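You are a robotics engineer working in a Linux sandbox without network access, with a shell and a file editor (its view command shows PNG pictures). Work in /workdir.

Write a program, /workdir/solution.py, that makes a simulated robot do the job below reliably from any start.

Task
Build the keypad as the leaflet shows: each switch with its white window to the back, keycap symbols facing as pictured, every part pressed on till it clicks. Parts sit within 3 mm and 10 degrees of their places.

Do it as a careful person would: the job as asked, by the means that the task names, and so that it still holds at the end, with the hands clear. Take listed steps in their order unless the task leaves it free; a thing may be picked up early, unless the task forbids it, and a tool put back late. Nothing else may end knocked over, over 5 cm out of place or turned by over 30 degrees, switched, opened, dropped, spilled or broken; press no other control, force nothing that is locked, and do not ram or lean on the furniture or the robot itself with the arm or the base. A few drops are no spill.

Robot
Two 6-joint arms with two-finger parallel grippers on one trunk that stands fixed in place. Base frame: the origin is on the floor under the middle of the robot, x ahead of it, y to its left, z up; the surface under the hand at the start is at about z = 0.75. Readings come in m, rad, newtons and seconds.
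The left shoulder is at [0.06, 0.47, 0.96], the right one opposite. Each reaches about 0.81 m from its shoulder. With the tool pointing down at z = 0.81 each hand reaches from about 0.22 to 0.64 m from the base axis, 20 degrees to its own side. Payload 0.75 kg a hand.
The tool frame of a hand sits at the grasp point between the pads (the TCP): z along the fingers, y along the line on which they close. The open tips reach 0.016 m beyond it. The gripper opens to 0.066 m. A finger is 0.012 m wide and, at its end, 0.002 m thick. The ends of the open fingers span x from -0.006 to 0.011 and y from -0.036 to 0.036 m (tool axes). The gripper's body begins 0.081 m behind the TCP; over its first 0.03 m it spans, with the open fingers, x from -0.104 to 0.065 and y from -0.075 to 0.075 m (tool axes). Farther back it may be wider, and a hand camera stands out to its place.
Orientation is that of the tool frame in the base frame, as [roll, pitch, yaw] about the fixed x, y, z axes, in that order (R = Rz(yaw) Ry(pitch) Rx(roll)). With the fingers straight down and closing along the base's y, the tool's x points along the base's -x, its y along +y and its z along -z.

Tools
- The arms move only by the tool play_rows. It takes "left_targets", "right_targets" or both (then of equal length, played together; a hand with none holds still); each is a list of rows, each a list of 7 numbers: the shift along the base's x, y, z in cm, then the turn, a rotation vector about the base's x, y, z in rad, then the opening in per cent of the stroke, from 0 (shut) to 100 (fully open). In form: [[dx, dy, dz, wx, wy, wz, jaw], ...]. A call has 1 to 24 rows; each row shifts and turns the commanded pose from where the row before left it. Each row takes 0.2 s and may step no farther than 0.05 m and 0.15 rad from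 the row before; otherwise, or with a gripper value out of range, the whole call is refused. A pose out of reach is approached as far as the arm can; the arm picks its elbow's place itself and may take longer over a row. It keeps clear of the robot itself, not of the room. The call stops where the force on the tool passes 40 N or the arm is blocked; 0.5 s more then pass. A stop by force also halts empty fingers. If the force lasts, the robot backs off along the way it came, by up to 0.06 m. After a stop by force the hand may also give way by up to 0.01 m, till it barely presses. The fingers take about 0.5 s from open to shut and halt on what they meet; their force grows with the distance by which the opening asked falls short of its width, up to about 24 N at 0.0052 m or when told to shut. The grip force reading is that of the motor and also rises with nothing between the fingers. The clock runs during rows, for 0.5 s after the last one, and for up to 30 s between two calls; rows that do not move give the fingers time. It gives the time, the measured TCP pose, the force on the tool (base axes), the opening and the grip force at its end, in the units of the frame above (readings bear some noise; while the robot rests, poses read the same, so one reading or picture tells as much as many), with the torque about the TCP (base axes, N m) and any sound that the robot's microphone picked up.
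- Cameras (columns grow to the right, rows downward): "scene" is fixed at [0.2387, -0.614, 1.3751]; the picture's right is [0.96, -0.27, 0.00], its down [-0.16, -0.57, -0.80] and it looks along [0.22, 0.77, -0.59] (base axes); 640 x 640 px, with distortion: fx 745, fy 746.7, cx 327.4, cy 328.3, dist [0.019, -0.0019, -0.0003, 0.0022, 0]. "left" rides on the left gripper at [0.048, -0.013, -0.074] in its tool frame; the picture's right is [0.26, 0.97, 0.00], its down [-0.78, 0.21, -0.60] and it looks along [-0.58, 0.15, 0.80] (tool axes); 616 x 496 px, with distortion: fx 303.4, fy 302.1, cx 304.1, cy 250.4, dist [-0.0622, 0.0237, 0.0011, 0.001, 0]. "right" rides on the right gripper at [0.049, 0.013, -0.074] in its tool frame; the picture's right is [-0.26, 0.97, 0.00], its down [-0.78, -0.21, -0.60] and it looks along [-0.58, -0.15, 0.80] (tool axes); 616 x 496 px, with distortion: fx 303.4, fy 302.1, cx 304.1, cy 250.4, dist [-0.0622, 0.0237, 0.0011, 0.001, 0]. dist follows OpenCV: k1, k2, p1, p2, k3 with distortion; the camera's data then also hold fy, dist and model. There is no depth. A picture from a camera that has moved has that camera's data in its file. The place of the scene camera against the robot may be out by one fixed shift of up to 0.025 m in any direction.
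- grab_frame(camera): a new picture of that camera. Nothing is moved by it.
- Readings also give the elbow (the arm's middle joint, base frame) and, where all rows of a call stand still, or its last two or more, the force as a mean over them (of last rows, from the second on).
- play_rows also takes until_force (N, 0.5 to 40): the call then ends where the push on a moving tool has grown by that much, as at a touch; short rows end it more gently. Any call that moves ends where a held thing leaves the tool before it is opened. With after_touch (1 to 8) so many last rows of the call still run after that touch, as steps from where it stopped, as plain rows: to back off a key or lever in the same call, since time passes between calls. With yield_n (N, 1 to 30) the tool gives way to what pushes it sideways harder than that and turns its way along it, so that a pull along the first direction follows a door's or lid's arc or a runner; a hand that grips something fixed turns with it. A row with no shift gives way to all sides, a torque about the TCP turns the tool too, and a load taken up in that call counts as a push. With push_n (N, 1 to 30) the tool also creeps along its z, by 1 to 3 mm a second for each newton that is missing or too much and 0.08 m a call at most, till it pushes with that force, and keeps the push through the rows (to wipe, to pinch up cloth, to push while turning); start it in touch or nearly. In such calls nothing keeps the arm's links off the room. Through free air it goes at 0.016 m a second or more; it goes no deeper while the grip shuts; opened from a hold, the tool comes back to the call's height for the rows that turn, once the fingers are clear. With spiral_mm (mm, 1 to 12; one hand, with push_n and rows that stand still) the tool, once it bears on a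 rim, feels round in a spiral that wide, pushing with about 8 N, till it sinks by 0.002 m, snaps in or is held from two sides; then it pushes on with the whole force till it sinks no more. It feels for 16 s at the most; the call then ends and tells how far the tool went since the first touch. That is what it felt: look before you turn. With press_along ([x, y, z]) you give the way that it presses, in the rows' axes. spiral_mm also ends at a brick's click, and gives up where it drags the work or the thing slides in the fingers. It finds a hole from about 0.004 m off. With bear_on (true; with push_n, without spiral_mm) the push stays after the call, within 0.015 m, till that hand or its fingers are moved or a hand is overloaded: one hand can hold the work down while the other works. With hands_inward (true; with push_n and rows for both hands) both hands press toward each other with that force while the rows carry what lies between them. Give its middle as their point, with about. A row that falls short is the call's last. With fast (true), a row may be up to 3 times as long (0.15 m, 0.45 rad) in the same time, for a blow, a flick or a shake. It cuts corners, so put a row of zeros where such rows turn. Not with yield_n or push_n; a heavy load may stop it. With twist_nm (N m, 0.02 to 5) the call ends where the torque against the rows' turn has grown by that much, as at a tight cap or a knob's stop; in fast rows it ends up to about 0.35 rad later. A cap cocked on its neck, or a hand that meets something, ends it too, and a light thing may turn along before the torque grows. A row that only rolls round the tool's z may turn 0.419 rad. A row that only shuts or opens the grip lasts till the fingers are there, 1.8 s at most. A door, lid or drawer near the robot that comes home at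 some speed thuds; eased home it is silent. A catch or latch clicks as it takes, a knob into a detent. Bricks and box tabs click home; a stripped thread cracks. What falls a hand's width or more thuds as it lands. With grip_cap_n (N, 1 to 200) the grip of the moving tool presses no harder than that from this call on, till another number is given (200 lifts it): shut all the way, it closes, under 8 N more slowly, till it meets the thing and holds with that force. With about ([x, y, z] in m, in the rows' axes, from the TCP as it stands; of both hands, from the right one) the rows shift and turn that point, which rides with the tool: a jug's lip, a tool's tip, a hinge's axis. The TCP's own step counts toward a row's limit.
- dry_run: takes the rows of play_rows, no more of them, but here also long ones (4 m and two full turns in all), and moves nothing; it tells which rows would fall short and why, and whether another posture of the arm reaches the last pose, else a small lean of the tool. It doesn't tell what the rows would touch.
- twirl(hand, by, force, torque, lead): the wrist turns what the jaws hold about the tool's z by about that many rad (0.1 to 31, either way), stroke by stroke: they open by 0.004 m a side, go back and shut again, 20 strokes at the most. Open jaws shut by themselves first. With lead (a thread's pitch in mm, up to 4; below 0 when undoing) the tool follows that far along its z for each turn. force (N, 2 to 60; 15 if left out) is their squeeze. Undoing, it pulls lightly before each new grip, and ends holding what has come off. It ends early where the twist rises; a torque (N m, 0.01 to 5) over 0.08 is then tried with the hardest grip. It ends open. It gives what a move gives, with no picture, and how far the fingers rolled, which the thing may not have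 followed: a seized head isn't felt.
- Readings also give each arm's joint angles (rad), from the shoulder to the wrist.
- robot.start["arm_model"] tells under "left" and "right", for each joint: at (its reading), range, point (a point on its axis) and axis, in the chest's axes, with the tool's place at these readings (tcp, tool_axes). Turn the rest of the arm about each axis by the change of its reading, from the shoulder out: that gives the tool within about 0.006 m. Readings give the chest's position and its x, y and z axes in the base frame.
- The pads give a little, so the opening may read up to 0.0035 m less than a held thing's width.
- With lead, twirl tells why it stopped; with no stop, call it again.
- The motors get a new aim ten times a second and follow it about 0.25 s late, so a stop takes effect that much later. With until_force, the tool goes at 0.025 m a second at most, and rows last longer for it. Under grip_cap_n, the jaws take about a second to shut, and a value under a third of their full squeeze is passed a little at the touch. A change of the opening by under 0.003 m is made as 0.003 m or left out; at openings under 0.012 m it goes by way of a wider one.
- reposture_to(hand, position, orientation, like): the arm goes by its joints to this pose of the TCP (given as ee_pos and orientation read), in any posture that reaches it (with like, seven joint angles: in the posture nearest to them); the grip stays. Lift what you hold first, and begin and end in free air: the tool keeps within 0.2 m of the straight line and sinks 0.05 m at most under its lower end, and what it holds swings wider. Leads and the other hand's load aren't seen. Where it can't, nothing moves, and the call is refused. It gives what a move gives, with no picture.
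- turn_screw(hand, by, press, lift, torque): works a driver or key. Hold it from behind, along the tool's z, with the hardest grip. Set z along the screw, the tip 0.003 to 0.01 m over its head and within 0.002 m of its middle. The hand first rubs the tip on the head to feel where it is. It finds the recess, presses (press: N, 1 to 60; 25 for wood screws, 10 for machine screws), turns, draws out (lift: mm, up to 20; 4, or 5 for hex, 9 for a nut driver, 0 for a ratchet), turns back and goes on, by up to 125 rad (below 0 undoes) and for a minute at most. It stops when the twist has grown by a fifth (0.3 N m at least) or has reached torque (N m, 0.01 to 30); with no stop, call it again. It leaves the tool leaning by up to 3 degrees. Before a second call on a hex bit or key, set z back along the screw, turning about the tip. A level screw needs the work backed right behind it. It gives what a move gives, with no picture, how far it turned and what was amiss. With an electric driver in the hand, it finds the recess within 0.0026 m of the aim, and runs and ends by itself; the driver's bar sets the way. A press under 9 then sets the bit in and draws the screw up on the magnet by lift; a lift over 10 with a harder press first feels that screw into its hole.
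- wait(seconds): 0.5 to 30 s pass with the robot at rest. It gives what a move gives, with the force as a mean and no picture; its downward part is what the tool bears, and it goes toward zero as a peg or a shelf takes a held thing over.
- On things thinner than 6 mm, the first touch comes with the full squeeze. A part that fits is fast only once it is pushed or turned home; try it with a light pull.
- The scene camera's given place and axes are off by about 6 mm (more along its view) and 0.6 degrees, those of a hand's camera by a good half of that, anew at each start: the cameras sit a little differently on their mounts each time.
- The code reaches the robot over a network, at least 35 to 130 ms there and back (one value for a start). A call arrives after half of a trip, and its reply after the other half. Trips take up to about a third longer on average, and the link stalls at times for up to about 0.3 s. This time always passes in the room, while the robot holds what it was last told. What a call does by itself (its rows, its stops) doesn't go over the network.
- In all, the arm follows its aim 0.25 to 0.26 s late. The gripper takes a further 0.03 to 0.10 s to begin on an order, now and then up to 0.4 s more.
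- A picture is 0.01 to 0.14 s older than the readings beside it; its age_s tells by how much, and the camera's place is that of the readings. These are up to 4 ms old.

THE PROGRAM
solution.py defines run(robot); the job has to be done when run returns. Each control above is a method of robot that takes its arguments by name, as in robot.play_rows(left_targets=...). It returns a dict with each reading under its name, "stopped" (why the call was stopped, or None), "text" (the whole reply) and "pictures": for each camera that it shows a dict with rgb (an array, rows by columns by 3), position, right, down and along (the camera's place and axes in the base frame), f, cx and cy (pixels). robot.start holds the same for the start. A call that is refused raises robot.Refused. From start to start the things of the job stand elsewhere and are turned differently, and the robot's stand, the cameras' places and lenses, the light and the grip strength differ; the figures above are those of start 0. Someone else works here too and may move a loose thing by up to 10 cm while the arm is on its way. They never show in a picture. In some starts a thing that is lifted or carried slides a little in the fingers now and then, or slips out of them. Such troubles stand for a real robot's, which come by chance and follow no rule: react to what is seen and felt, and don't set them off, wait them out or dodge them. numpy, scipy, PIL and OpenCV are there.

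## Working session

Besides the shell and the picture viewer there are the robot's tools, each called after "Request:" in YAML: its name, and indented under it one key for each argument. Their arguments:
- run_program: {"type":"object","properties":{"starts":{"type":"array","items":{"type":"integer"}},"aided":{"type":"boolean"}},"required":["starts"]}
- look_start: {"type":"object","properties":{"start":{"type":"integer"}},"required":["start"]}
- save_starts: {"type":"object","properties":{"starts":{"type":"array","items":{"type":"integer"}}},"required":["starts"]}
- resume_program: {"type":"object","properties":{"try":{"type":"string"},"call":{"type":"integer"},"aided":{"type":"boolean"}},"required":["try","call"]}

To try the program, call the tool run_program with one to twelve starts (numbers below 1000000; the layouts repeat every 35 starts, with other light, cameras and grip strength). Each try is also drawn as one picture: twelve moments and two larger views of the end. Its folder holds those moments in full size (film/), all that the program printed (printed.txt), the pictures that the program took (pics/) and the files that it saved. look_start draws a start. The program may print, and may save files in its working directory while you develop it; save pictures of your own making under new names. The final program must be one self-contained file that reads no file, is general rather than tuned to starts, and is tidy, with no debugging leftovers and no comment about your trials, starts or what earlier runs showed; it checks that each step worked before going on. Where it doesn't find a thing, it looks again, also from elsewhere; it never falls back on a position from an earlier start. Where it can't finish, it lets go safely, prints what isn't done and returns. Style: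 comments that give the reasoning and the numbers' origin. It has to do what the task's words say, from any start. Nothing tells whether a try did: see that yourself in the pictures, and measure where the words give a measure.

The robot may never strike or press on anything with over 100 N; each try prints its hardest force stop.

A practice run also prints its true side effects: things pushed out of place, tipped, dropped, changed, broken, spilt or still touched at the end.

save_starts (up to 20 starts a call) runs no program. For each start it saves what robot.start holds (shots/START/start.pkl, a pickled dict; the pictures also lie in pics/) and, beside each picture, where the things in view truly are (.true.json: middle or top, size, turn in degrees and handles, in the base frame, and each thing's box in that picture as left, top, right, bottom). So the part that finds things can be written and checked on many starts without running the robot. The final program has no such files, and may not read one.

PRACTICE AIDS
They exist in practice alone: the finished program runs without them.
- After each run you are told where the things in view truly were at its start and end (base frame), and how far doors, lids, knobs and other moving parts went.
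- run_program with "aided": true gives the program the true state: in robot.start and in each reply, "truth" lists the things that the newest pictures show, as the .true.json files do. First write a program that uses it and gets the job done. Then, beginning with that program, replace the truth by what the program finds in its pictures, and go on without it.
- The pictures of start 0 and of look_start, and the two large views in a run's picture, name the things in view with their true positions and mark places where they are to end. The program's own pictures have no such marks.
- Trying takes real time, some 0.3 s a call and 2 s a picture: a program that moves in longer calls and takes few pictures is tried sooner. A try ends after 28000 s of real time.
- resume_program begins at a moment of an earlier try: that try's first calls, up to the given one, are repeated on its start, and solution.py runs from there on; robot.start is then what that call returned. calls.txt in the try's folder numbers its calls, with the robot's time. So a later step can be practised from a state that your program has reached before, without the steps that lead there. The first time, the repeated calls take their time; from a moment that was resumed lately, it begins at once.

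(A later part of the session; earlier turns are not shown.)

```bash
cd /workdir && cat src/c_shapes.py src/d_vision.py src/e_hand.py
```

```text
from a_geometry import *  #DEV
# ------------------------------------------------------------------ shapes

# What a surface looks like.
NOTHING, BODY, WHITE, DARK, METAL, MIRROR, TINTED, RIBBED, VAGUE = range(9)
# How far the edges of each can be trusted.
TRUST = np.array([1, 1, 1, 1, 1, 0.3, 0.3, 0.6, 0])


def ring(width, depth, z, radius=0.0, x=0.0, y=0.0, steps=2):
    """Corners, anticlockwise, of a level rectangle with rounded corners (mm)."""
    corners = []
    for k, (sx, sy) in enumerate([(1, 1), (-1, 1), (-1, -1), (1, -1)]):
        for a in (k + np.linspace(0, 1, steps + 1 if radius else 1)) * np.pi / 2:
            corners.append([x + sx * (width / 2 - radius) + radius * np.cos(a),
                            y + sy * (depth / 2 - radius) + radius * np.sin(a), z])
    return np.array(corners)


def disc(diameter, z, x=0.0, y=0.0, sides=20):
    a = np.arange(sides) * 2 * np.pi / sides
    return np.c_[x + diameter / 2 * np.cos(a), y + diameter / 2 * np.sin(a), np.full(sides, z)]


class Shape:
    """Convex blocks stacked along z, with flat marks on them. Faces that share a
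    label form one smooth surface and show no edge between them."""

    def __init__(self, scale=1.0):
        self.unit = scale * MM
        self.points = np.zeros((0, 3))
        self.faces, self.labels, self.spans = [], [], []
        self.normals, self.anchors = np.zeros((0, 3)), np.zeros((0, 3))
        self.looks = [NOTHING]

    def label(self, look):
        self.looks.append(look)
        return len(self.looks) - 1

    def face(self, corners, label, span):
        corners = np.asarray(corners) * self.unit
        normal = np.cross(corners, np.roll(corners, -1, 0)).sum(0)
        self.faces.append(len(self.points) + np.arange(len(corners)))
        self.points = np.vstack([self.points, corners])
        self.normals = np.vstack([self.normals, normal / norm(normal)])
        self.anchors = np.vstack([self.anchors, corners[0]])
        self.labels.append(label)
        self.spans.append(span)

    def block(self, low, high, look, top=None, plain=False):
        span = (low[0][2] * MM, high[0][2] * MM)
        side = self.label(look)
        for i in range(len(low)):
            self.face([low[i - 1], low[i], high[i], high[i - 1]], side, span)
        self.face(low[::-1], side if plain else self.label(look), span)
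        self.face(high, side if plain else self.label(look if top is None else top), span)
        return self

    def mark(self, corners, look):
        """A mark on the block added last."""
        self.face(corners, self.label(look), self.spans[-1])
        return self

    def facing(self, eye):
        """The faces seen from eye (own axes), farthest block first."""
        spans = np.array(self.spans)
        gap = np.maximum(spans[:, 0] - eye[2], eye[2] - spans[:, 1])
        front = np.einsum("ij,ij->i", self.normals, eye - self.anchors) > 0
        return [i for i in np.argsort(-gap, kind="stable") if front[i]]


# Sizes (mm) were fitted to close pictures, scaled by the usual key pitch of 19.05.
# The case's origin is the middle of its top, with x toward the shaft and y to the
# back; a part's origin is its middle.
CASE_HEIGHT = 22 * MM
KEY_X = (-38.05, -19.0, 0.05)
SHAFT_X = 36.0


def case_shape():
    edge = ring(120, 54, -1, 6, steps=4)
    shape = Shape().block(ring(120, 54, -22, 6, steps=4), edge, MIRROR, plain=True)
    shape.block(edge, ring(118, 52, 0, 5, steps=4), METAL)
    for x in KEY_X:
        shape.mark(ring(14.7, 14.7, 0, x=x), DARK)
    shape.block(disc(12.5, 0, SHAFT_X, sides=6), disc(12.5, 1, SHAFT_X, sides=6), MIRROR)
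    return shape.block(disc(6, 1, SHAFT_X, sides=12), disc(6, 13, SHAFT_X, sides=12), MIRROR)


def switch_shape():
    def stem(z):
        arm = np.array([[2, -0.6, z], [2, 0.6, z], [0.6, 0.6, z]])
        return np.vstack([arm @ rot_z(k * np.pi / 2).T for k in range(4)])

    shape = Shape(1.018).block(disc(4, -9, sides=8), disc(4, -5.6, sides=8), DARK, plain=True)
    shape.block(ring(13.5, 13.5, -5.6), ring(13.7, 13.7, -0.8), DARK, plain=True)
    shape.block(ring(15.6, 15.6, -0.8), ring(15.6, 15.6, 0), BODY)
    shape.block(ring(13.8, 13.8, 0, 0.6, steps=1), ring(13.35, 13.35, 5.3, 0.6, steps=1), BODY)
    shape.mark(ring(7.95, 3.25, 5.3, y=4.75), WHITE)
    return shape.block(stem(5.3), stem(9), TINTED)


def cap_shape(marks, look):
    shoulder = ring(14.9, 14.9, 3.9, 0.9)
    shape = Shape(1.015).block(ring(18, 18, -4.6, 1), shoulder, BODY)
    shape.mark(ring(4.6, 4.6, -4.6)[::-1], DARK)
    shape.block(shoulder, ring(14.4, 14.4, 4.6, 0.9), BODY, plain=True)
    for corners in marks:
        shape.mark(corners, look)
    return shape


def arrow(tip, base, half):
    corners = [(tip, 0, 4.6), (base, half, 4.6), (base, -half, 4.6)]
    return corners if tip > base else corners[::-1]


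def knob_shape():
    shape = Shape().block(disc(21.2, -7.7, sides=24), disc(21, 7.7, sides=24), RIBBED, top=BODY)
    return shape.mark(disc(6, -7.7, sides=10)[::-1], RIBBED)
from c_shapes import *  #DEV
# ---------------------------------------------------------------- pictures

HIDDEN = 255


class View:
    """One picture, with the camera's lens and its place."""

    def __init__(self, picture):
        self.rgb = picture["rgb"]
        self.image = cv2.GaussianBlur(self.rgb.astype(np.float32), (0, 0), 0.6)
        self.size = np.array(self.rgb.shape[1::-1])
        self.focal = np.array([picture["f"], picture["fy"]])
        self.centre = np.array([picture["cx"], picture["cy"]])
        self.dist = np.array(picture["dist"], float)
        axes = np.array([picture["right"], picture["down"], picture["along"]]).T
        self.pose = Pose(picture["position"], Rotation.from_matrix(axes).as_matrix())
        self.covers = []
        self.grain = float(np.median(np.abs(self.rgb - self.image)) / np.median(self.image) * 100)

    def project(self, points):
        local = (np.asarray(points) - self.pose.p) @ self.pose.R
        x, y = np.moveaxis(local[..., :2] / np.maximum(local[..., 2:], 1e-3), -1, 0)
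        k1, k2, p1, p2 = self.dist[:4]
        # The lens formula holds only within the picture, where r2 stays under 2.5.
        r2 = np.minimum(x * x + y * y, 2.5)
        gain = 1 + r2 * (k1 + k2 * r2) + 2 * np.clip(p1 * y + p2 * x, -0.02, 0.02)
        return np.stack([x * gain + p2 * r2, y * gain + p1 * r2], -1) * self.focal + self.centre

    def rays(self, pixels):
        flat = ((np.asarray(pixels, float) - self.centre) / self.focal).reshape(-1, 1, 2)
        flat = cv2.undistortPoints(flat, np.eye(3), self.dist)[:, 0]
        rays = np.c_[flat, np.ones(len(flat))] @ self.pose.R.T
        return rays / np.linalg.norm(rays, axis=1, keepdims=True)

    def on_level(self, pixel, z):
        ray = self.rays(pixel)[0]
        return self.pose.p + ray * (z - self.pose.p[2]) / min(ray[2], -0.05)

    def beside(self, pixel, place):
        """The point that shows at pixel and lies nearest to place."""
        ray = self.rays(pixel)[0]
        return self.pose.p + ray * (ray @ (place - self.pose.p))

    def sample(self, pixels):
        pixels = pixels.astype(np.float32)
        return cv2.remap(self.image, pixels[..., 0], pixels[..., 1], cv2.INTER_CUBIC,
                         borderMode=cv2.BORDER_REPLICATE)

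    def inside(self, pixels, margin=3):
        return np.all((pixels >= margin) & (pixels < self.size - margin), -1)

    def shows(self, points):
        """Whether each point is in the picture and not behind a finger."""
        pixels = self.project(np.atleast_2d(points))
        hidden = [any(cv2.pointPolygonTest(cover, tuple(pixel), False) > 0 for cover in self.covers)
                  for pixel in pixels]
        return np.squeeze(self.inside(pixels) & ~np.array(hidden))


def paint(canvas, corners, value):
    cv2.fillPoly(canvas, [np.round(np.clip(corners, -2e4, 2e4) * 16).astype(np.int32)],
                 value, shift=4)


def draw(view, items, origin, size, zoom=1):
    """Surface labels of items, a list of (shape, pose), in a window of the view;
    also their looks, and the faces drawn as (item, face, label)."""
    canvas = np.zeros((size[1] * zoom, size[0] * zoom), np.uint8)
    looks, drawn = [NOTHING], []
    for n, (shape, pose) in enumerate(items):
        corners = (view.project(pose(shape.points)) - origin + 0.5) * zoom - 0.5
        for i in shape.facing(pose.inv()(view.pose.p)):
            label = shape.labels[i] + len(looks) - 1
            paint(canvas, corners[shape.faces[i]], label)
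            drawn.append((n, i, label))
        looks += shape.looks[1:]
    return canvas, np.array(looks), drawn


def window(view, items, margin):
    pixels = view.project(np.vstack([pose(shape.points) for shape, pose in items]))
    low = np.clip(pixels.min(0) - margin, 0, view.size - 2).astype(int)
    high = np.clip(pixels.max(0) + margin, low + 2, view.size).astype(int)
    return low, high - low


class Outline:
    """Points along the edges of items that the view should show, every 2 pixels."""

    def __init__(self, view, items, covers):
        # The first item bears the others, of which the nearer hide the farther.
        items = items[:1] + sorted(items[1:], key=lambda item: -norm(item[1].p - view.pose.p))
        origin, size = window(view, items, 6)
        zoom = 3 if size.max() < 200 else 2
        canvas, looks, drawn = draw(view, items, origin, size, zoom)
        for cover in covers:
            corners = (cover - origin + 0.5) * zoom - 0.5
            paint(canvas, corners, HIDDEN)
            cv2.polylines(canvas, [corners.astype(np.int32)], True, HIDDEN, 3 * zoom)
        first = np.cumsum([0] + [len(shape.points) for shape, _ in items])
        corners = np.vstack([pose(shape.points) for shape, pose in items])
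        faces = [items[n][0].faces[i] + first[n] for n, i, _ in drawn]
        a, b = np.concatenate(faces), np.concatenate([np.roll(f, -1) for f in faces])
        label = np.repeat([d[2] for d in drawn], [len(f) for f in faces])
        pixels = view.project(corners)
        count = np.clip(np.linalg.norm(pixels[a] - pixels[b], axis=1) / 2, 1, 200).astype(int)
        edge = np.repeat(np.arange(len(a)), count)
        share = (np.arange(len(edge)) - (np.cumsum(count) - count)[edge] + 0.5) / count[edge]
        along = (corners[b] - corners[a])[edge]
        points = corners[a][edge] + share[:, None] * along
        at = view.project(points)
        step = view.project(points + 0.01 * along) - at
        normals = step[:, ::-1] * [-1, 1] / np.maximum(np.hypot(*step.T), 1e-9)[:, None]

        def labels(offset):
            spot = ((at + offset * normals - origin + 0.5) * zoom).astype(int)
            spot = np.clip(spot, 0, size * zoom - 1)
            return canvas[spot[:, 1], spot[:, 0]]

        inner, outer = labels(-0.8), labels(0.8)
        keep = view.inside(at) & (inner == label[edge]) & (outer < inner)
        keep[keep] = TRUST[looks[inner[keep]]] * TRUST[looks[outer[keep]]] > 0
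        self.points, self.normals, self.edge = points[keep], normals[keep], edge[keep]
        self.inner, self.outer = looks[inner[keep]], looks[outer[keep]]
        self.ends = (a[edge][keep], b[edge][keep], share[keep])  #DEV


def edge_offsets(view, pixels, normals, edge, reach):
    """How far along its normal the likeliest edge lies from each pixel, and a
    weight from 0 to 1 for how clear that edge is."""
    steps = np.arange(-np.ceil(2 * reach) - 1.5, np.ceil(2 * reach) + 2, 0.5)
    profile = view.sample(pixels[:, None] + steps[None, :, None] * normals[:, None])
    slope = profile[:, 2:] - profile[:, :-2]
    # Grain averages out along an edge.
    total, count = slope.copy(), np.ones(len(edge))
    for k in (1, 2):
        same = edge[k:] == edge[:-k]
        total[k:] += slope[:-k] * same[:, None, None]
        total[:-k] += slope[k:] * same[:, None, None]
        count[k:] += same
        count[:-k] += same
    strength = np.linalg.norm(total, axis=2) / count[:, None]
    left, mid, right = strength[:, :-2], strength[:, 1:-1], strength[:, 2:]
    offset = steps[2:-2] + 0.25 * (left - right) / np.minimum(left - 2 * mid + right, -1e-6)
    floor = 1.5 + 3.0 / np.sqrt(count)
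    clear = mid ** 2 / (mid ** 2 + floor[:, None] ** 2 * 2)
    merit = ((mid >= left) & (mid > right)) * clear * mid ** 0.5 \
        * np.exp(-0.5 * (steps[2:-2] / reach) ** 2)
    rows, best = np.arange(len(edge)), merit.argmax(1)
    found = merit[rows, best] > 0
    return np.where(found, offset[rows, best], 0), clear[rows, best] * found


def slopes(view, points, normals, pivot):
    """Pixels moved along the normals per shift of the points and turn about pivot."""
    local = (points - view.pose.p) @ view.pose.R
    n = normals * view.focal / local[:, 2:]
    shift = np.c_[n, -(n * local[:, :2]).sum(1) / local[:, 2]] @ view.pose.R.T
    return np.c_[shift, np.cross(points - pivot, shift)]


def fit(view, parts, pose, spread, prior=None, reaches=(3, 2, 1.2, 0.8), covers=None,
        axes=np.eye(3)):
    """Move a rigid group, a list of (shape, pose in the group), onto the picture's
    edges. spread (m and rad, along and about axes) is how far it may lie from prior. Gives
    the pose and the share of its outline that was found."""
    prior = prior or pose
    both = np.kron(np.eye(2), axes)
    stiff = both / np.asarray(spread, float) ** 2 @ both.T
    score = 0.0
    for reach in reaches:
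        line = Outline(view, [(shape, pose @ place) for shape, place in parts],
                       view.covers if covers is None else covers)
        if len(line.points) < 12:
            return pose, 0.0
        own = pose.inv()(line.points)
        trust = np.minimum(TRUST[line.inner], TRUST[line.outer])
        for _ in range(2):
            pixels = view.project(pose(own))
            offset, clear = edge_offsets(view, pixels, line.normals, line.edge, reach)
            J = slopes(view, pose(own), line.normals, pose.p)
            step = np.zeros(6)
            for _ in range(4):
                miss = offset - J @ step
                # Neighbouring points err alike, so each counts as good to a pixel only.
                weight = trust * clear / (1 + (miss / (0.5 * reach)) ** 2) ** 2
                step = np.linalg.solve((J.T * weight) @ J + stiff,
                                       J.T @ (weight * offset) + stiff @ prior.minus(pose))
            pose = pose.moved(step[:3], step[3:])
        score = np.average(clear * np.exp(-0.5 * (miss / 0.6) ** 2), weights=trust)
    fit.last = (line, pixels + offset[:, None] * line.normals, weight, J, stiff)  #DEV
    return pose, float(score)


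class Plan:
    """A square of a level plane as the view shows it, rows along x and columns along y."""

    def __init__(self, view, centre, half, cell):
        self.cell = cell
        self.corner = np.asarray(centre) - [half, half, 0]
        steps = np.arange(int(2 * half / cell) + 1)
        self.points = self.place(np.stack(np.meshgrid(steps, steps, indexing="ij"), -1))
        pixels = view.project(self.points).astype(np.float32)
        free = np.ones(view.rgb.shape[:2], np.uint8)
        for cover in view.covers:
            paint(free, cover, 0)
        free = cv2.erode(free, np.ones((7, 7)), borderValue=0)
        ahead = (self.points - view.pose.p) @ view.pose.R[:, 2] > 0.02
        self.seen = ahead & (cv2.remap(free, pixels[..., 0], pixels[..., 1], cv2.INTER_NEAREST) > 0)
        blur = 0.35 * cell * view.focal[0] / (view.pose.p[2] - centre[2])
        self.image = cv2.remap(cv2.GaussianBlur(view.image, (0, 0), blur),
                               pixels[..., 0], pixels[..., 1], cv2.INTER_LINEAR)

    def place(self, cells):
        cells = np.asarray(cells)
        return self.corner + np.concatenate([cells, 0 * cells[..., :1]], -1) * self.cell


def slide(view, parts, pose, reach):
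    """The group moved across the picture, by up to reach (m), to where its outline
    meets the most contrast."""
    line = Outline(view, [(shape, pose @ place) for shape, place in parts], view.covers)
    if len(line.points) < 12:
        return pose
    distance = norm(pose.p - view.pose.p)
    span = min(reach * view.focal[0] / distance, 45)
    steps = np.arange(-int(span / 1.5), int(span / 1.5) + 1) * 1.5
    shifts = np.array(list(itertools.product(steps, steps)))
    some = slice(0, None, 1 + len(line.points) // 150)
    pixels, normals = view.project(line.points[some]) + shifts[:, None], line.normals[some]
    a, b = (np.log(view.sample(pixels + k * normals).clip(0) + 12) for k in (1.5, -1.5))
    trust = np.minimum(TRUST[line.inner], TRUST[line.outer])[some]
    contrast = np.tanh(np.linalg.norm(a - b, axis=2) / 0.4) @ trust
    best = shifts[(contrast * (1 - 0.1 * (shifts ** 2).sum(1) / span ** 2)).argmax()]
    return Pose(view.pose.p + view.rays(view.project(pose.p) + best)[0] * distance, pose.R)


def silhouette(view, shape, pose):
    return cv2.convexHull(view.project(pose(shape.points)).astype(np.float32))[:, 0]
from d_vision import *  #DEV
# ------------------------------------------------------- the camera's mount

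# The hand's frame has the tool's axes, with its origin between the very ends of
# the fingers. A finger is a wedge; these are its corners at the end and 31 mm
# behind it (mm from the gripping face), fitted to pictures of both hands.
FINGER_END = np.array([[5, 1.7, 0], [-5, 1.7, 0], [-5, 0, 0], [5, 0, 0]], float)
FINGER_BACK = np.array([[11.1, 15.4, -31], [-16, 15.4, -31], [-16, 3, -31], [11.1, 3, -31]])
TIPS_IN_TOOL = Pose([0.0025, 0, 0.016])


def finger_section(side, width, back):
    """The corners of the finger on that side (+1, -1), back mm behind its end."""
    corners = FINGER_END + (FINGER_BACK - FINGER_END) * back / 31 + [0, width / 2 / MM, 0]
    return (corners * [1, side, 1])[::side]


def finger_shapes(width):
    return [(Shape().block(finger_section(side, width, 31), finger_section(side, width, 0),
                           DARK, plain=True)
             .block(finger_section(side, width, 37), finger_section(side, width, 31),
                    VAGUE, plain=True), Pose()) for side in (1, -1)]


def finger_covers(view, hand, width):
    """The outlines of both fingers in the picture, run on to beyond its edge."""
    covers = []
    for side in (1, -1):
        corners = np.vstack([finger_section(side, width, back) for back in (0, 20, 40, 55)])
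        pixels = view.project(hand(corners * MM))
        lowest = pixels[pixels[:, 1].argmax()]
        pixels = np.vstack([pixels, lowest + [side * 40, 300], lowest + [side * 900, 300]])
        covers.append(cv2.convexHull(pixels.astype(np.float32))[:, 0])
    return covers


def find_fingers(view, hand, width):
    """Where the hand is against its camera, which sits up to a centimetre off on
    its mount: the shift with the most dark inside and light outside, then edges."""
    shapes = finger_shapes(width)
    line = Outline(view, [(shape, hand) for shape, _ in shapes], [])
    steps = np.arange(-13, 14) * MM
    shifts = np.array(list(itertools.product(steps, steps[4:-4], steps))) @ hand.R.T
    pixels = view.project(line.points[::3] + shifts[:, None])
    outside, inside = (np.log(view.sample(pixels + k * line.normals[::3]).mean(2).clip(0) + 10)
                       for k in (2.5, -2.5))
    contrast = np.clip(outside - inside, -0.3, 0.3).mean(1)
    fits = []
    for _ in range(5):
        best = shifts[contrast.argmax()]
        contrast[np.linalg.norm(shifts - best, axis=1) < 3.5 * MM] = -1
        fits.append(fit(view, shapes, hand.moved(best), [5 * MM] * 3 + [0.3 * DEG] * 3,
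                        hand, (3, 1.5, 1), []))
    return max(fits, key=lambda result: result[1])[0]
```

```bash
cd /workdir && cat src/f_parts.py src/g_robot.py
```

```text
from e_hand import *  #DEV
# ------------------------------------------------------------------- parts

# The bare table top, once each camera's colour cast is taken out (see tints).
WOOD_HUE = 52
WOOD_RGB = np.array([101.3, 78.3, 60.4])


class Part:
    """A thing to be handled. width is what the jaws read on it; the seat is its
    place in the case's frame, and rim the height at which it first meets the case."""

    def __init__(self, name, kind, shape, width, seat=(0, 0, 0), rim=0.0, hue=None, pale=None):
        self.name, self.kind, self.shape = name, kind, shape
        self.width, self.seat, self.rim = width * MM, Pose(np.array(seat) * MM), rim * MM
        self.hue, self.pale = hue, pale
        self.top = shape.points[:, 2].max()
        self.sink = {"switch": 0.6, "cap": 0.9, "knob": 1.5, "case": 0}[kind] * MM
        # A fit is not believed under the first score, and is clear over the second.
        self.doubtful, self.clear = (0.4, 0.55) if kind == "case" else (0.9, 1.35)
        self.pose = None
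        self.leads = []
        self.missed = []
        self.placed = False
        self.alarms = 0
        self.fitted = []

    def group(self):
        """Its shape with those of the parts fitted to it, in its own frame."""
        return [(self.shape, Pose())] + [(part.shape, part.seat) for part in self.fitted]

    def floor(self, pose):
        return pose(self.shape.points)[:, 2].min()

    def across(self, line):
        return np.ptp(self.pose(self.shape.points) @ line)


def part_list():
    """The parts in the leaflet's order. hue (degrees) and pale (the weakest tint
    that is still this colour) are in the terms of tints; glare weakens them."""
    switch = switch_shape()
    back = cap_shape([arrow(-4.8, 0, 3.5), arrow(0.2, 4.95, 3.5)], DARK)
    play = cap_shape([arrow(4.7, -3.5, 4.7)], WHITE)
    record = cap_shape([disc(6.7, 4.6, y=1.65, sides=16), ring(8.6, 2, 4.6, y=-3.9)], WHITE)
    return [Part("blue switch", "switch", switch, 14.4, (KEY_X[0], 0, 0.8), 5.6, 253, 0.07),
            Part("orange switch", "switch", switch, 14.4, (KEY_X[1], 0, 0.8), 5.6, 47, 0.17),
            Part("purple switch", "switch", switch, 14.4, (KEY_X[2], 0, 0.8), 5.6, 305, 0.09),
            Part("yellow cap", "cap", back, 17, (KEY_X[0], 0, 12), 14.7, 76, 0.17),
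            Part("green cap", "cap", play, 17, (KEY_X[1], 0, 12), 14.7, 152, 0.12),
            Part("red cap", "cap", record, 17, (KEY_X[2], 0, 12), 14.7, 29, 0.17),
            Part("knob", "knob", knob_shape(), 21, (SHAFT_X, 0, 10), 20.7)]


def tints(image):
    """Hue (degrees), strength of tint and brightness of each pixel. The offsets
    calm the grain in dark places and take out the room's warm light."""
    r, g, b = np.moveaxis(np.maximum(image, 0), -1, 0)
    total = r + g + b + 24
    x, y = (r - g) / total - 0.01, (r + g - 2 * b) / total / np.sqrt(3) - 0.03
    return np.degrees(np.arctan2(y, x)), np.hypot(x, y), total / 3 - 8


def ramp(value, middle, width):
    return np.clip(0.5 + (value - middle) / width, 0, 1)


def hue_gap(hue, other):
    return np.abs((hue - other + 180) % 360 - 180)


def wooden(image):
    """0 to 1 for each pixel: how much it has the colour of the table or the racks."""
    hue, tint, _ = tints(image)
    return ramp(tint, 0.06, 0.03) * ramp(-tint, -0.28, 0.04) * ramp(-hue_gap(hue, WOOD_HUE), -22, 8)


def colourless(hue, tint):
    warmth = tint * np.cos((hue - WOOD_HUE) * DEG)
    return ramp(-warmth, -0.04, 0.05) * ramp(-tint, -0.13, 0.04)


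def colouring(part, image):
    """0 to 1 for each pixel: how much it has the part's colour."""
    hue, tint, _ = tints(image)
    if part.hue is None:
        return colourless(hue, tint)
    # Red, orange and yellow lie only some 23 degrees apart.
    limit = 12 if part.hue < 100 else 26
    # Wood and racks come in hues round 57, where it takes a stronger tint to stand out.
    pale = part.pale + 0.11 * np.exp(-(hue_gap(hue, 57) / 9) ** 2)
    match = ramp(tint, pale, 0.08) * ramp(-hue_gap(hue, part.hue), -limit, 0.6 * limit)
    if part.name == "yellow cap":
        # Overexposed, its red is cut off first, which leaves a pale and greenish yellow.
        match = np.maximum(match, ramp(tint, 0.06, 0.04) * ramp(-hue_gap(hue, 96), -12, 6))
    return match


def central_blob(mask, scale):
    """The mask's pieces round its middle, without specks and streaks; scale is in pixels a metre."""
    solid = cv2.GaussianBlur(mask.astype(np.float32), (0, 0), 0.8 * MM * scale) > 0.6
    count, labels, stats, centres = cv2.connectedComponentsWithStats(solid.astype(np.uint8))
    if count == 1:
        return solid
    gaps = np.linalg.norm(centres - len(mask) / 2, axis=1) / scale
    main = 1 + np.argmax((stats[:, cv2.CC_STAT_AREA] * np.exp(-(gaps / 0.012) ** 2))[1:])
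    own = np.linalg.norm(centres - centres[main], axis=1) / scale < 0.011
    own[0] = False
    return cv2.GaussianBlur(own[labels].astype(np.float32), (0, 0), 1.2 * MM * scale) > 0.04


class Patch:
    """The pixels round a part, each with its vote for and against every look."""

    def __init__(self, view, part, place, covers=None):
        self.view, self.part, self.place = view, part, place
        self.covers = view.covers if covers is None else covers
        self.scale = view.focal[0] / max((place - view.pose.p) @ view.pose.R[:, 2], 0.05)
        half = int(20 * MM * self.scale)
        self.origin = view.project(place).astype(int) - half
        self.size = np.array([2 * half + 1] * 2)
        pixels = self.origin + np.stack(np.meshgrid(*[np.arange(2 * half + 1)] * 2), -1)
        image = view.sample(pixels)
        calm = cv2.GaussianBlur(image, (0, 0), 0.3 * MM * self.scale + 0.02 * view.grain)
        free = view.inside(pixels, 0).astype(np.uint8)
        for cover in self.covers:
            paint(free, cover - self.origin, 0)
        hue, tint, bright = tints(calm)
        self.body = colouring(part, calm) * free
        shade = (bright + 0.1) / (np.percentile(bright, 75) + 0.1)
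        if part.kind == "knob" and covers is None:
            if np.mean(self.body * (shade > 0.5)) > 0.3:
                # So much light grey is the case, against which only darkness tells.
                self.body = ramp(-shade, -0.42, 0.15) * ramp(-tint, -0.15, 0.06)
            else:
                # Its sides mirror the wood, but are darker than any shadow on it.
                self.body = np.maximum(self.body, ramp(-shade, -0.3, 0.1))
            # Beyond the table's edge all is dark, so only what light ground encloses counts.
            ground = np.zeros_like(free)
            paint(ground, cv2.convexHull(cv2.findNonZero((shade > 0.5).astype(np.uint8)))[:, 0], 1)
            free &= ground
            self.body *= free
        self.free = free
        self.body *= central_blob(self.body, self.scale)
        self.area = max(self.body.sum(), 1e-6)
        self.centre = (self.body[..., None] * pixels).sum((0, 1)) / self.area
        sure = self.body > 0.5
        self.shows = sure.sum() > 30 * (MM * self.scale) ** 2
        lit = np.percentile(bright[sure], 75) + 1 if self.shows else 99
        white = ramp(bright / lit, 1.1, 0.4) * ramp(-tint, -0.16, 0.08)
        # Black plastic may glare, but stays without colour.
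        dark = np.maximum(ramp(-bright / lit, -0.6, 0.3), colourless(hue, tint)) * (1 - self.body)
        self.votes = np.zeros((len(TRUST),) + free.shape, np.float32)
        self.votes[BODY] = self.votes[TINTED] = (2 * self.body - 1) * free
        self.votes[WHITE] = (white - 1 + (1 - self.body) * (0.5 + 0.5 * white)) * free
        self.votes[DARK] = (0.9 * dark - 0.4 - 0.6 * self.body) * free
        self.votes[RIBBED] = np.maximum(self.votes[BODY], (0.7 * ramp(-shade, -0.5, 0.3) - 0.7) * free)

    def looks(self, pose):
        labels, looks, _ = draw(self.view, [(self.part.shape, pose)], self.origin, self.size)
        return looks[labels]

    def agreement(self, looks):
        """About 1 where the drawn looks account for all of the colour seen."""
        return float(np.take_along_axis(self.votes, looks[None], 0).sum() / max(self.area, 20))

    def centred(self, R):
        """The part with these axes, laid over the colour."""
        pose = Pose(self.view.beside(self.centre, self.place), R)
        looks = self.looks(pose)
        moments = cv2.moments(np.isin(looks, (BODY, TINTED, RIBBED)) * self.free)
        drawn = np.array([moments["m10"], moments["m01"]]) / max(moments["m00"], 1)
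        shift = np.round(self.centre - self.origin - drawn).astype(int)
        pose.p = self.view.beside(self.view.project(pose.p) + shift, self.place)
        return self.agreement(np.roll(looks, shift[::-1], (0, 1))), pose

    def refine(self, start, spread, axes=np.eye(3), prior=None):
        """A score, about 1.6 for a true fit, and the pose laid on the edges."""
        pose, edges = fit(self.view, [(self.part.shape, Pose())], start, spread, prior,
                          (max(3, 1.4 * MM * self.scale), 2.2, 1.5, 1, 0.8), self.covers, axes)
        return self.agreement(self.looks(pose)) + edges, pose

    def settle(self, start, looseness):
        return self.refine(start, [6 * MM] * 3 + [looseness, looseness, 20 * DEG])

    def search(self, attitudes, count, looseness):
        ranked = sorted((self.centred(R) for R in attitudes), key=lambda c: -c[0])
        starts = []
        for _, pose in ranked:
            if len(starts) < count and all(norm(pose.minus(s)[3:]) > 25 * DEG for s in starts):
                starts.append(pose)
        return best(self.settle(start, looseness) for start in starts)


def best(results):
    return max(results, key=lambda result: result[0], default=(0.0, None))


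def leaning(part, tilts):
    """Axes, some 20 degrees apart, of a part that leans any way by one of these tilts."""
    for tilt in np.array(tilts) * DEG:
        count = max(1, int(round(16 * np.sin(tilt))))
        for way in np.arange(count) * 2 * np.pi / count:
            lean = rot(tilt * np.array([np.cos(way), np.sin(way), 0]))
            for spin in np.arange(0, 1 if part.kind == "knob" else 360, 15) * DEG:
                yield lean @ rot_z(spin)


def tipped(part, tilts):
    """Axes of a part that has tipped over one of its edges by one of these tilts."""
    spins = [0] if part.kind == "knob" else [0, 90, 180, 270]
    for way, tilt, spin in itertools.product(range(0, 360, 15), tilts, spins):
        yield rot_z(way * DEG) @ rot_x(tilt * DEG) @ rot_z(spin * DEG)


def recognise(view, part, place):
    """The score and pose of the part, if its colour shows near place. Most parts
    stand upright, so another attitude has to fit clearly better."""
    patch = Patch(view, part, place)
    for _ in range(2):
        if not patch.shows:
            return 0.0, None
        patch = Patch(view, part, view.on_level(patch.centre, place[2]))
    # A switch may also rest on its pin or its stem and one edge.
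    rests = {"switch": [29, 80, 100, 150], "cap": [103], "knob": [90]}[part.kind]
    results = [patch.search(leaning(part, [0]), 4, 1.5 * DEG),
               patch.search(leaning(part, [180]), 2, 1.5 * DEG),
               patch.search(tipped(part, rests), 5, 4 * DEG),
               patch.search(leaning(part, [25, 45]), 4, 10 * DEG)]
    recognise.last = results  #DEV
    doubts = [0, 0.04, 0.08, 0.1 if results[3][1].tilt > 20 * DEG else 9]
    return results[np.argmax([score - doubt for (score, _), doubt in zip(results, doubts)])]


def follow(view, part):
    """The score and pose of a part near its last pose, with each side tried as its back."""
    last = part.pose
    patch = Patch(view, part, last.p)
    if not patch.shows:
        return 0.0, None
    patch = Patch(view, part, view.beside(patch.centre, last.p))
    axis, R, looseness = last.R[:, 2], last.R, 6 * DEG
    if abs(axis[2]) > np.cos(10 * DEG):
        R, looseness = rot(swing(axis, np.sign(axis[2]) * UP)) @ R, 1.5 * DEG
    spins = [0] if part.kind == "knob" else np.arange(4) * np.pi / 2
    return best([patch.search([R @ rot_z(spin) for spin in spins], 4, looseness),
                 patch.settle(Pose(last.p, R), looseness)])


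def in_hand(view, part, last, sign):
    """The score and pose of a held part. The pads fix it across; along them it may
    have slid or pitched. Only the finger on the camera's side hides any of it."""
    patch = Patch(view, part, view.hand(last.p), [view.covers[1 if sign > 0 else 0]])
    square = pointing(np.round(Pose(R=DOWN @ last.R).yaw / np.pi) * np.pi).T
    # On its thin flange a switch can also roll, till its housing meets a pad.
    across, roll = (0.6, 5) if part.kind == "switch" else (0.4, 1.5)
    # The knob's depth is known better from touch than from its dim outline.
    depth = 0.1 if part.kind == "knob" else 1.0
    spread = [2 * MM, across * MM, depth * MM, roll * DEG, 2.5 * DEG, 1.2 * DEG]

    def lying(x, z, pitch):
        return view.hand @ Pose([last.p[0] + x * MM, 0, last.p[2] + z * MM], rot_y(pitch) @ square)

    def merit(score, pose):
        """A part seldom pitches, while a shaded side easily looks as if it had."""
        return score - abs(rotvec(view.hand.R.T @ pose.R @ square.T)[1]) / (40 * DEG)

    near = patch.refine(lying(0, 0, 0.7 * rotvec(last.R @ square.T)[1]), spread, view.hand.R)
    if merit(*near) > 1.4:
        return near
    starts = [lying(x, z * depth, pitch * DEG) for x, z, pitch
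              in itertools.product(range(-4, 5, 2), (-2, 0, 2), range(-24, 25, 12))]
    starts.sort(key=lambda pose: -merit(patch.agreement(patch.looks(pose)), pose))
    far = max((patch.refine(start, spread, view.hand.R) for start in starts[:4]),
              key=lambda result: merit(*result))
    return far if far[0] > part.doubtful and merit(*far) > merit(*near) + 0.1 else near


def at_seat(view, part, case):
    """The score of the part, if it shows in or on its seat, and its pose against that seat."""
    seat = case @ part.seat
    patch = Patch(view, part, seat.p)
    if not patch.shows:
        return 0.0, Pose()
    spins = [0] if part.kind == "knob" else np.arange(4) * np.pi / 2
    spread = [1.5 * MM] * 2 + [3 * MM] + [5 * DEG] * 3
    score, pose = best(patch.refine(seat @ Pose(rise * MM * UP, rot_z(spin)), spread)
                       for spin in spins for rise in (0, 3))
    return score, seat.inv() @ pose
from f_parts import *  #DEV
from b_arm import *  #DEV
# ---------------------------------------------------- an arm with its camera


class Hand(Arm):
    """An arm that is told where its fingertips should truly be.

    The hand leans up to 7 degrees from its reading. That lean stays nearly the
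    same when seen from the shoulder, so it is learnt once and turned with the arm."""

    def __init__(self, robot, side):
        super().__init__(robot, side)
        self.lean, self.rise = np.zeros(3), 0.0
        self.camera_in_tool = self.read.inv() @ View(robot.start["pictures"][side]).pose
        self.camera = TIPS_IN_TOOL.inv() @ self.camera_in_tool
        self.gains, self.frames = np.ones(3), 1
        self.calibrated = False
        self.held, self.held_at, self.held_width = None, None, 0.0

    def heading(self, place):
        return rot_z(np.arctan2(*(place - self.shoulder)[1::-1]))

    def span(self, place):
        return np.linalg.norm((place - self.shoulder)[..., :2], axis=-1)

    def height_error(self, lean, axis):
        """Most of the lean is in the wrist, so it lifts or lowers a slanting tool as if
        about a point 0.14 behind it (fitted to the heights at which things were seen)."""
        return (self.rise + 0.14 * np.cross(lean, axis)[2]) * UP

    def truly(self, read):
        lean = self.heading(read.p) @ self.lean
        return read.moved(self.height_error(lean, read.R[:, 2]), lean) @ TIPS_IN_TOOL

    def as_read(self, pose):
        tool = pose @ TIPS_IN_TOOL.inv()
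        lean = self.heading(tool.p) @ self.lean
        return tool.moved(-self.height_error(lean, rot(-lean) @ tool.R[:, 2]), -lean)

    @property
    def pose(self):
        return self.truly(self.read)

    def holds(self):
        return self.held is not None and self.width > 0.65 * self.held_width

    def room(self, pose):
        return self.slack(self.joints(self.as_read(pose)))

    def way(self, poses):
        """The postures by which go() passes through poses."""
        stops = [self.q] + [self.joints(self.as_read(pose)) for pose in poses]
        return [q for a, b in zip(stops, stops[1:]) for q in self.route(a, b, 0.03)]

    def go(self, *poses, **how):
        self.move(*[self.as_read(pose) for pose in poses], **how)

    def joint_step(self, shift, yaw=0.0):
        """The change of posture for a move of a few millimetres. The waist and elbow
        stick and then jump, so they rest; the wrist aims the tips, at 0.3 degrees a mm."""
        joints, rows = [1, 3, 4, 5], [0, 1, 2, 5]
        here = self.truly(self.forward(self.q))
        J = np.array([self.truly(self.forward(self.q + 1e-4 * np.eye(6)[j])).minus(here)
                      for j in joints]).T / 1e-4
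        step = np.zeros(6)
        step[joints] = np.linalg.solve(J[rows], np.r_[shift, yaw])
        return step

    def nudge(self, pose, **how):
        miss = pose.minus(self.pose)
        self.move(self.forward(self.q + self.joint_step(miss[:3], miss[5])), **how)

    def reach(self, pose, within=0.6 * MM, height=1.0 * MM):
        """Repeat short moves till the fingertips are near their place. They come
        from above, since the shoulder jumps by millimetres when it turns back."""
        for _ in range(6):
            miss = pose.minus(self.pose)
            if self.bears():
                break
            if norm(miss[:2]) > 5 * MM or norm(miss[3:5]) > 2.5 * DEG:
                self.go(pose.moved(min(max(-miss[2], 0), 3 * MM) * UP), stride=0.006)
            elif abs(miss[2]) > height:
                self.nudge(pose.moved(0.5 * height * UP), stride=0.004)
            elif norm(miss[:2]) > within or abs(miss[5]) > 1.5 * DEG:
                self.nudge(pose.moved(-miss[2] * UP), stride=0.004)
            else:
                break

    def touch(self, pose, way, depths):
        """Go to each of these depths (mm) beyond pose till the tool stays behind. The arm
        is so soft that it then bears with some 10 N, too little to tell from friction."""
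        for depth in depths:
            goal = pose.moved(depth * MM * way)
            self.go(goal, stride=0.003, free=False)
            if self.pose.p[2] - goal.p[2] > 2.5 * MM:
                return

    def place_view(self, view):
        view.hand = self.truly(view.read)
        view.pose = view.hand @ self.camera
        view.covers = finger_covers(view, view.hand, view.width)
        if view.load:
            view.covers.append(silhouette(view, view.load[0], view.hand @ view.load[1]))
        return view

    def look(self, frames=1):
        """A picture; the mean of several frames has less grain."""
        replies = [self.robot.grab_frame(camera=self.side) for _ in range(frames)]
        for reply in replies:
            self.listen(reply)
        pictures = [reply["pictures"][self.side] for reply in replies]
        rgb = np.mean([picture["rgb"] for picture in pictures], 0) * self.gains
        view = View(dict(pictures[-1], rgb=rgb))
        view.read, view.width = view.pose @ self.camera_in_tool.inv(), self.width
        view.load = self.held and (self.held.shape, self.held_at)
        self.read, self.q = view.read, self.joints(view.read)
        self.place_view(view)
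        if hasattr(self, "saw"): self.saw(self, view, pictures[-1], replies[-1].get("truth"))  #DEV
        return view

    def calibrate(self, views):
        """Learn the camera's mount, colour cast and grain from views of the table. In
        the mean of pictures from several places only the fingers stay sharp."""
        blend = copy.copy(views[0])
        blend.image = np.mean([view.image for view in views], 0)
        hand = find_fingers(blend, blend.hand, blend.width)
        self.camera = hand.inv() @ blend.pose
        spots = np.array(list(itertools.product(np.arange(0.28, 0.5, 0.01),
                                                np.arange(-0.1, 0.25, 0.01), [TABLE])))
        wood = np.vstack([view.sample(view.project(spots)[None])[0][view.shows(spots)]
                          for view in map(self.place_view, views)]) + 1
        self.gains = WOOD_RGB / np.median(wood / wood.mean(1, keepdims=True), 0) / WOOD_RGB.mean()
        for view in views:
            view.image *= self.gains
        self.frames = int(np.clip(np.median([view.grain for view in views]) / 0.55, 1, 3))
        self.calibrated = True

    def level(self, view, case):
        """Learn the lean and height error from the case, which lies level on the table."""
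        before = view.pose.inv() @ case
        self.lean = self.lean + self.heading(view.read.p).T @ swing(case.R[:, 2], UP)
        self.rise += TABLE + CASE_HEIGHT - (self.place_view(view).pose @ before).p[2]
        return self.place_view(view).pose @ before
```

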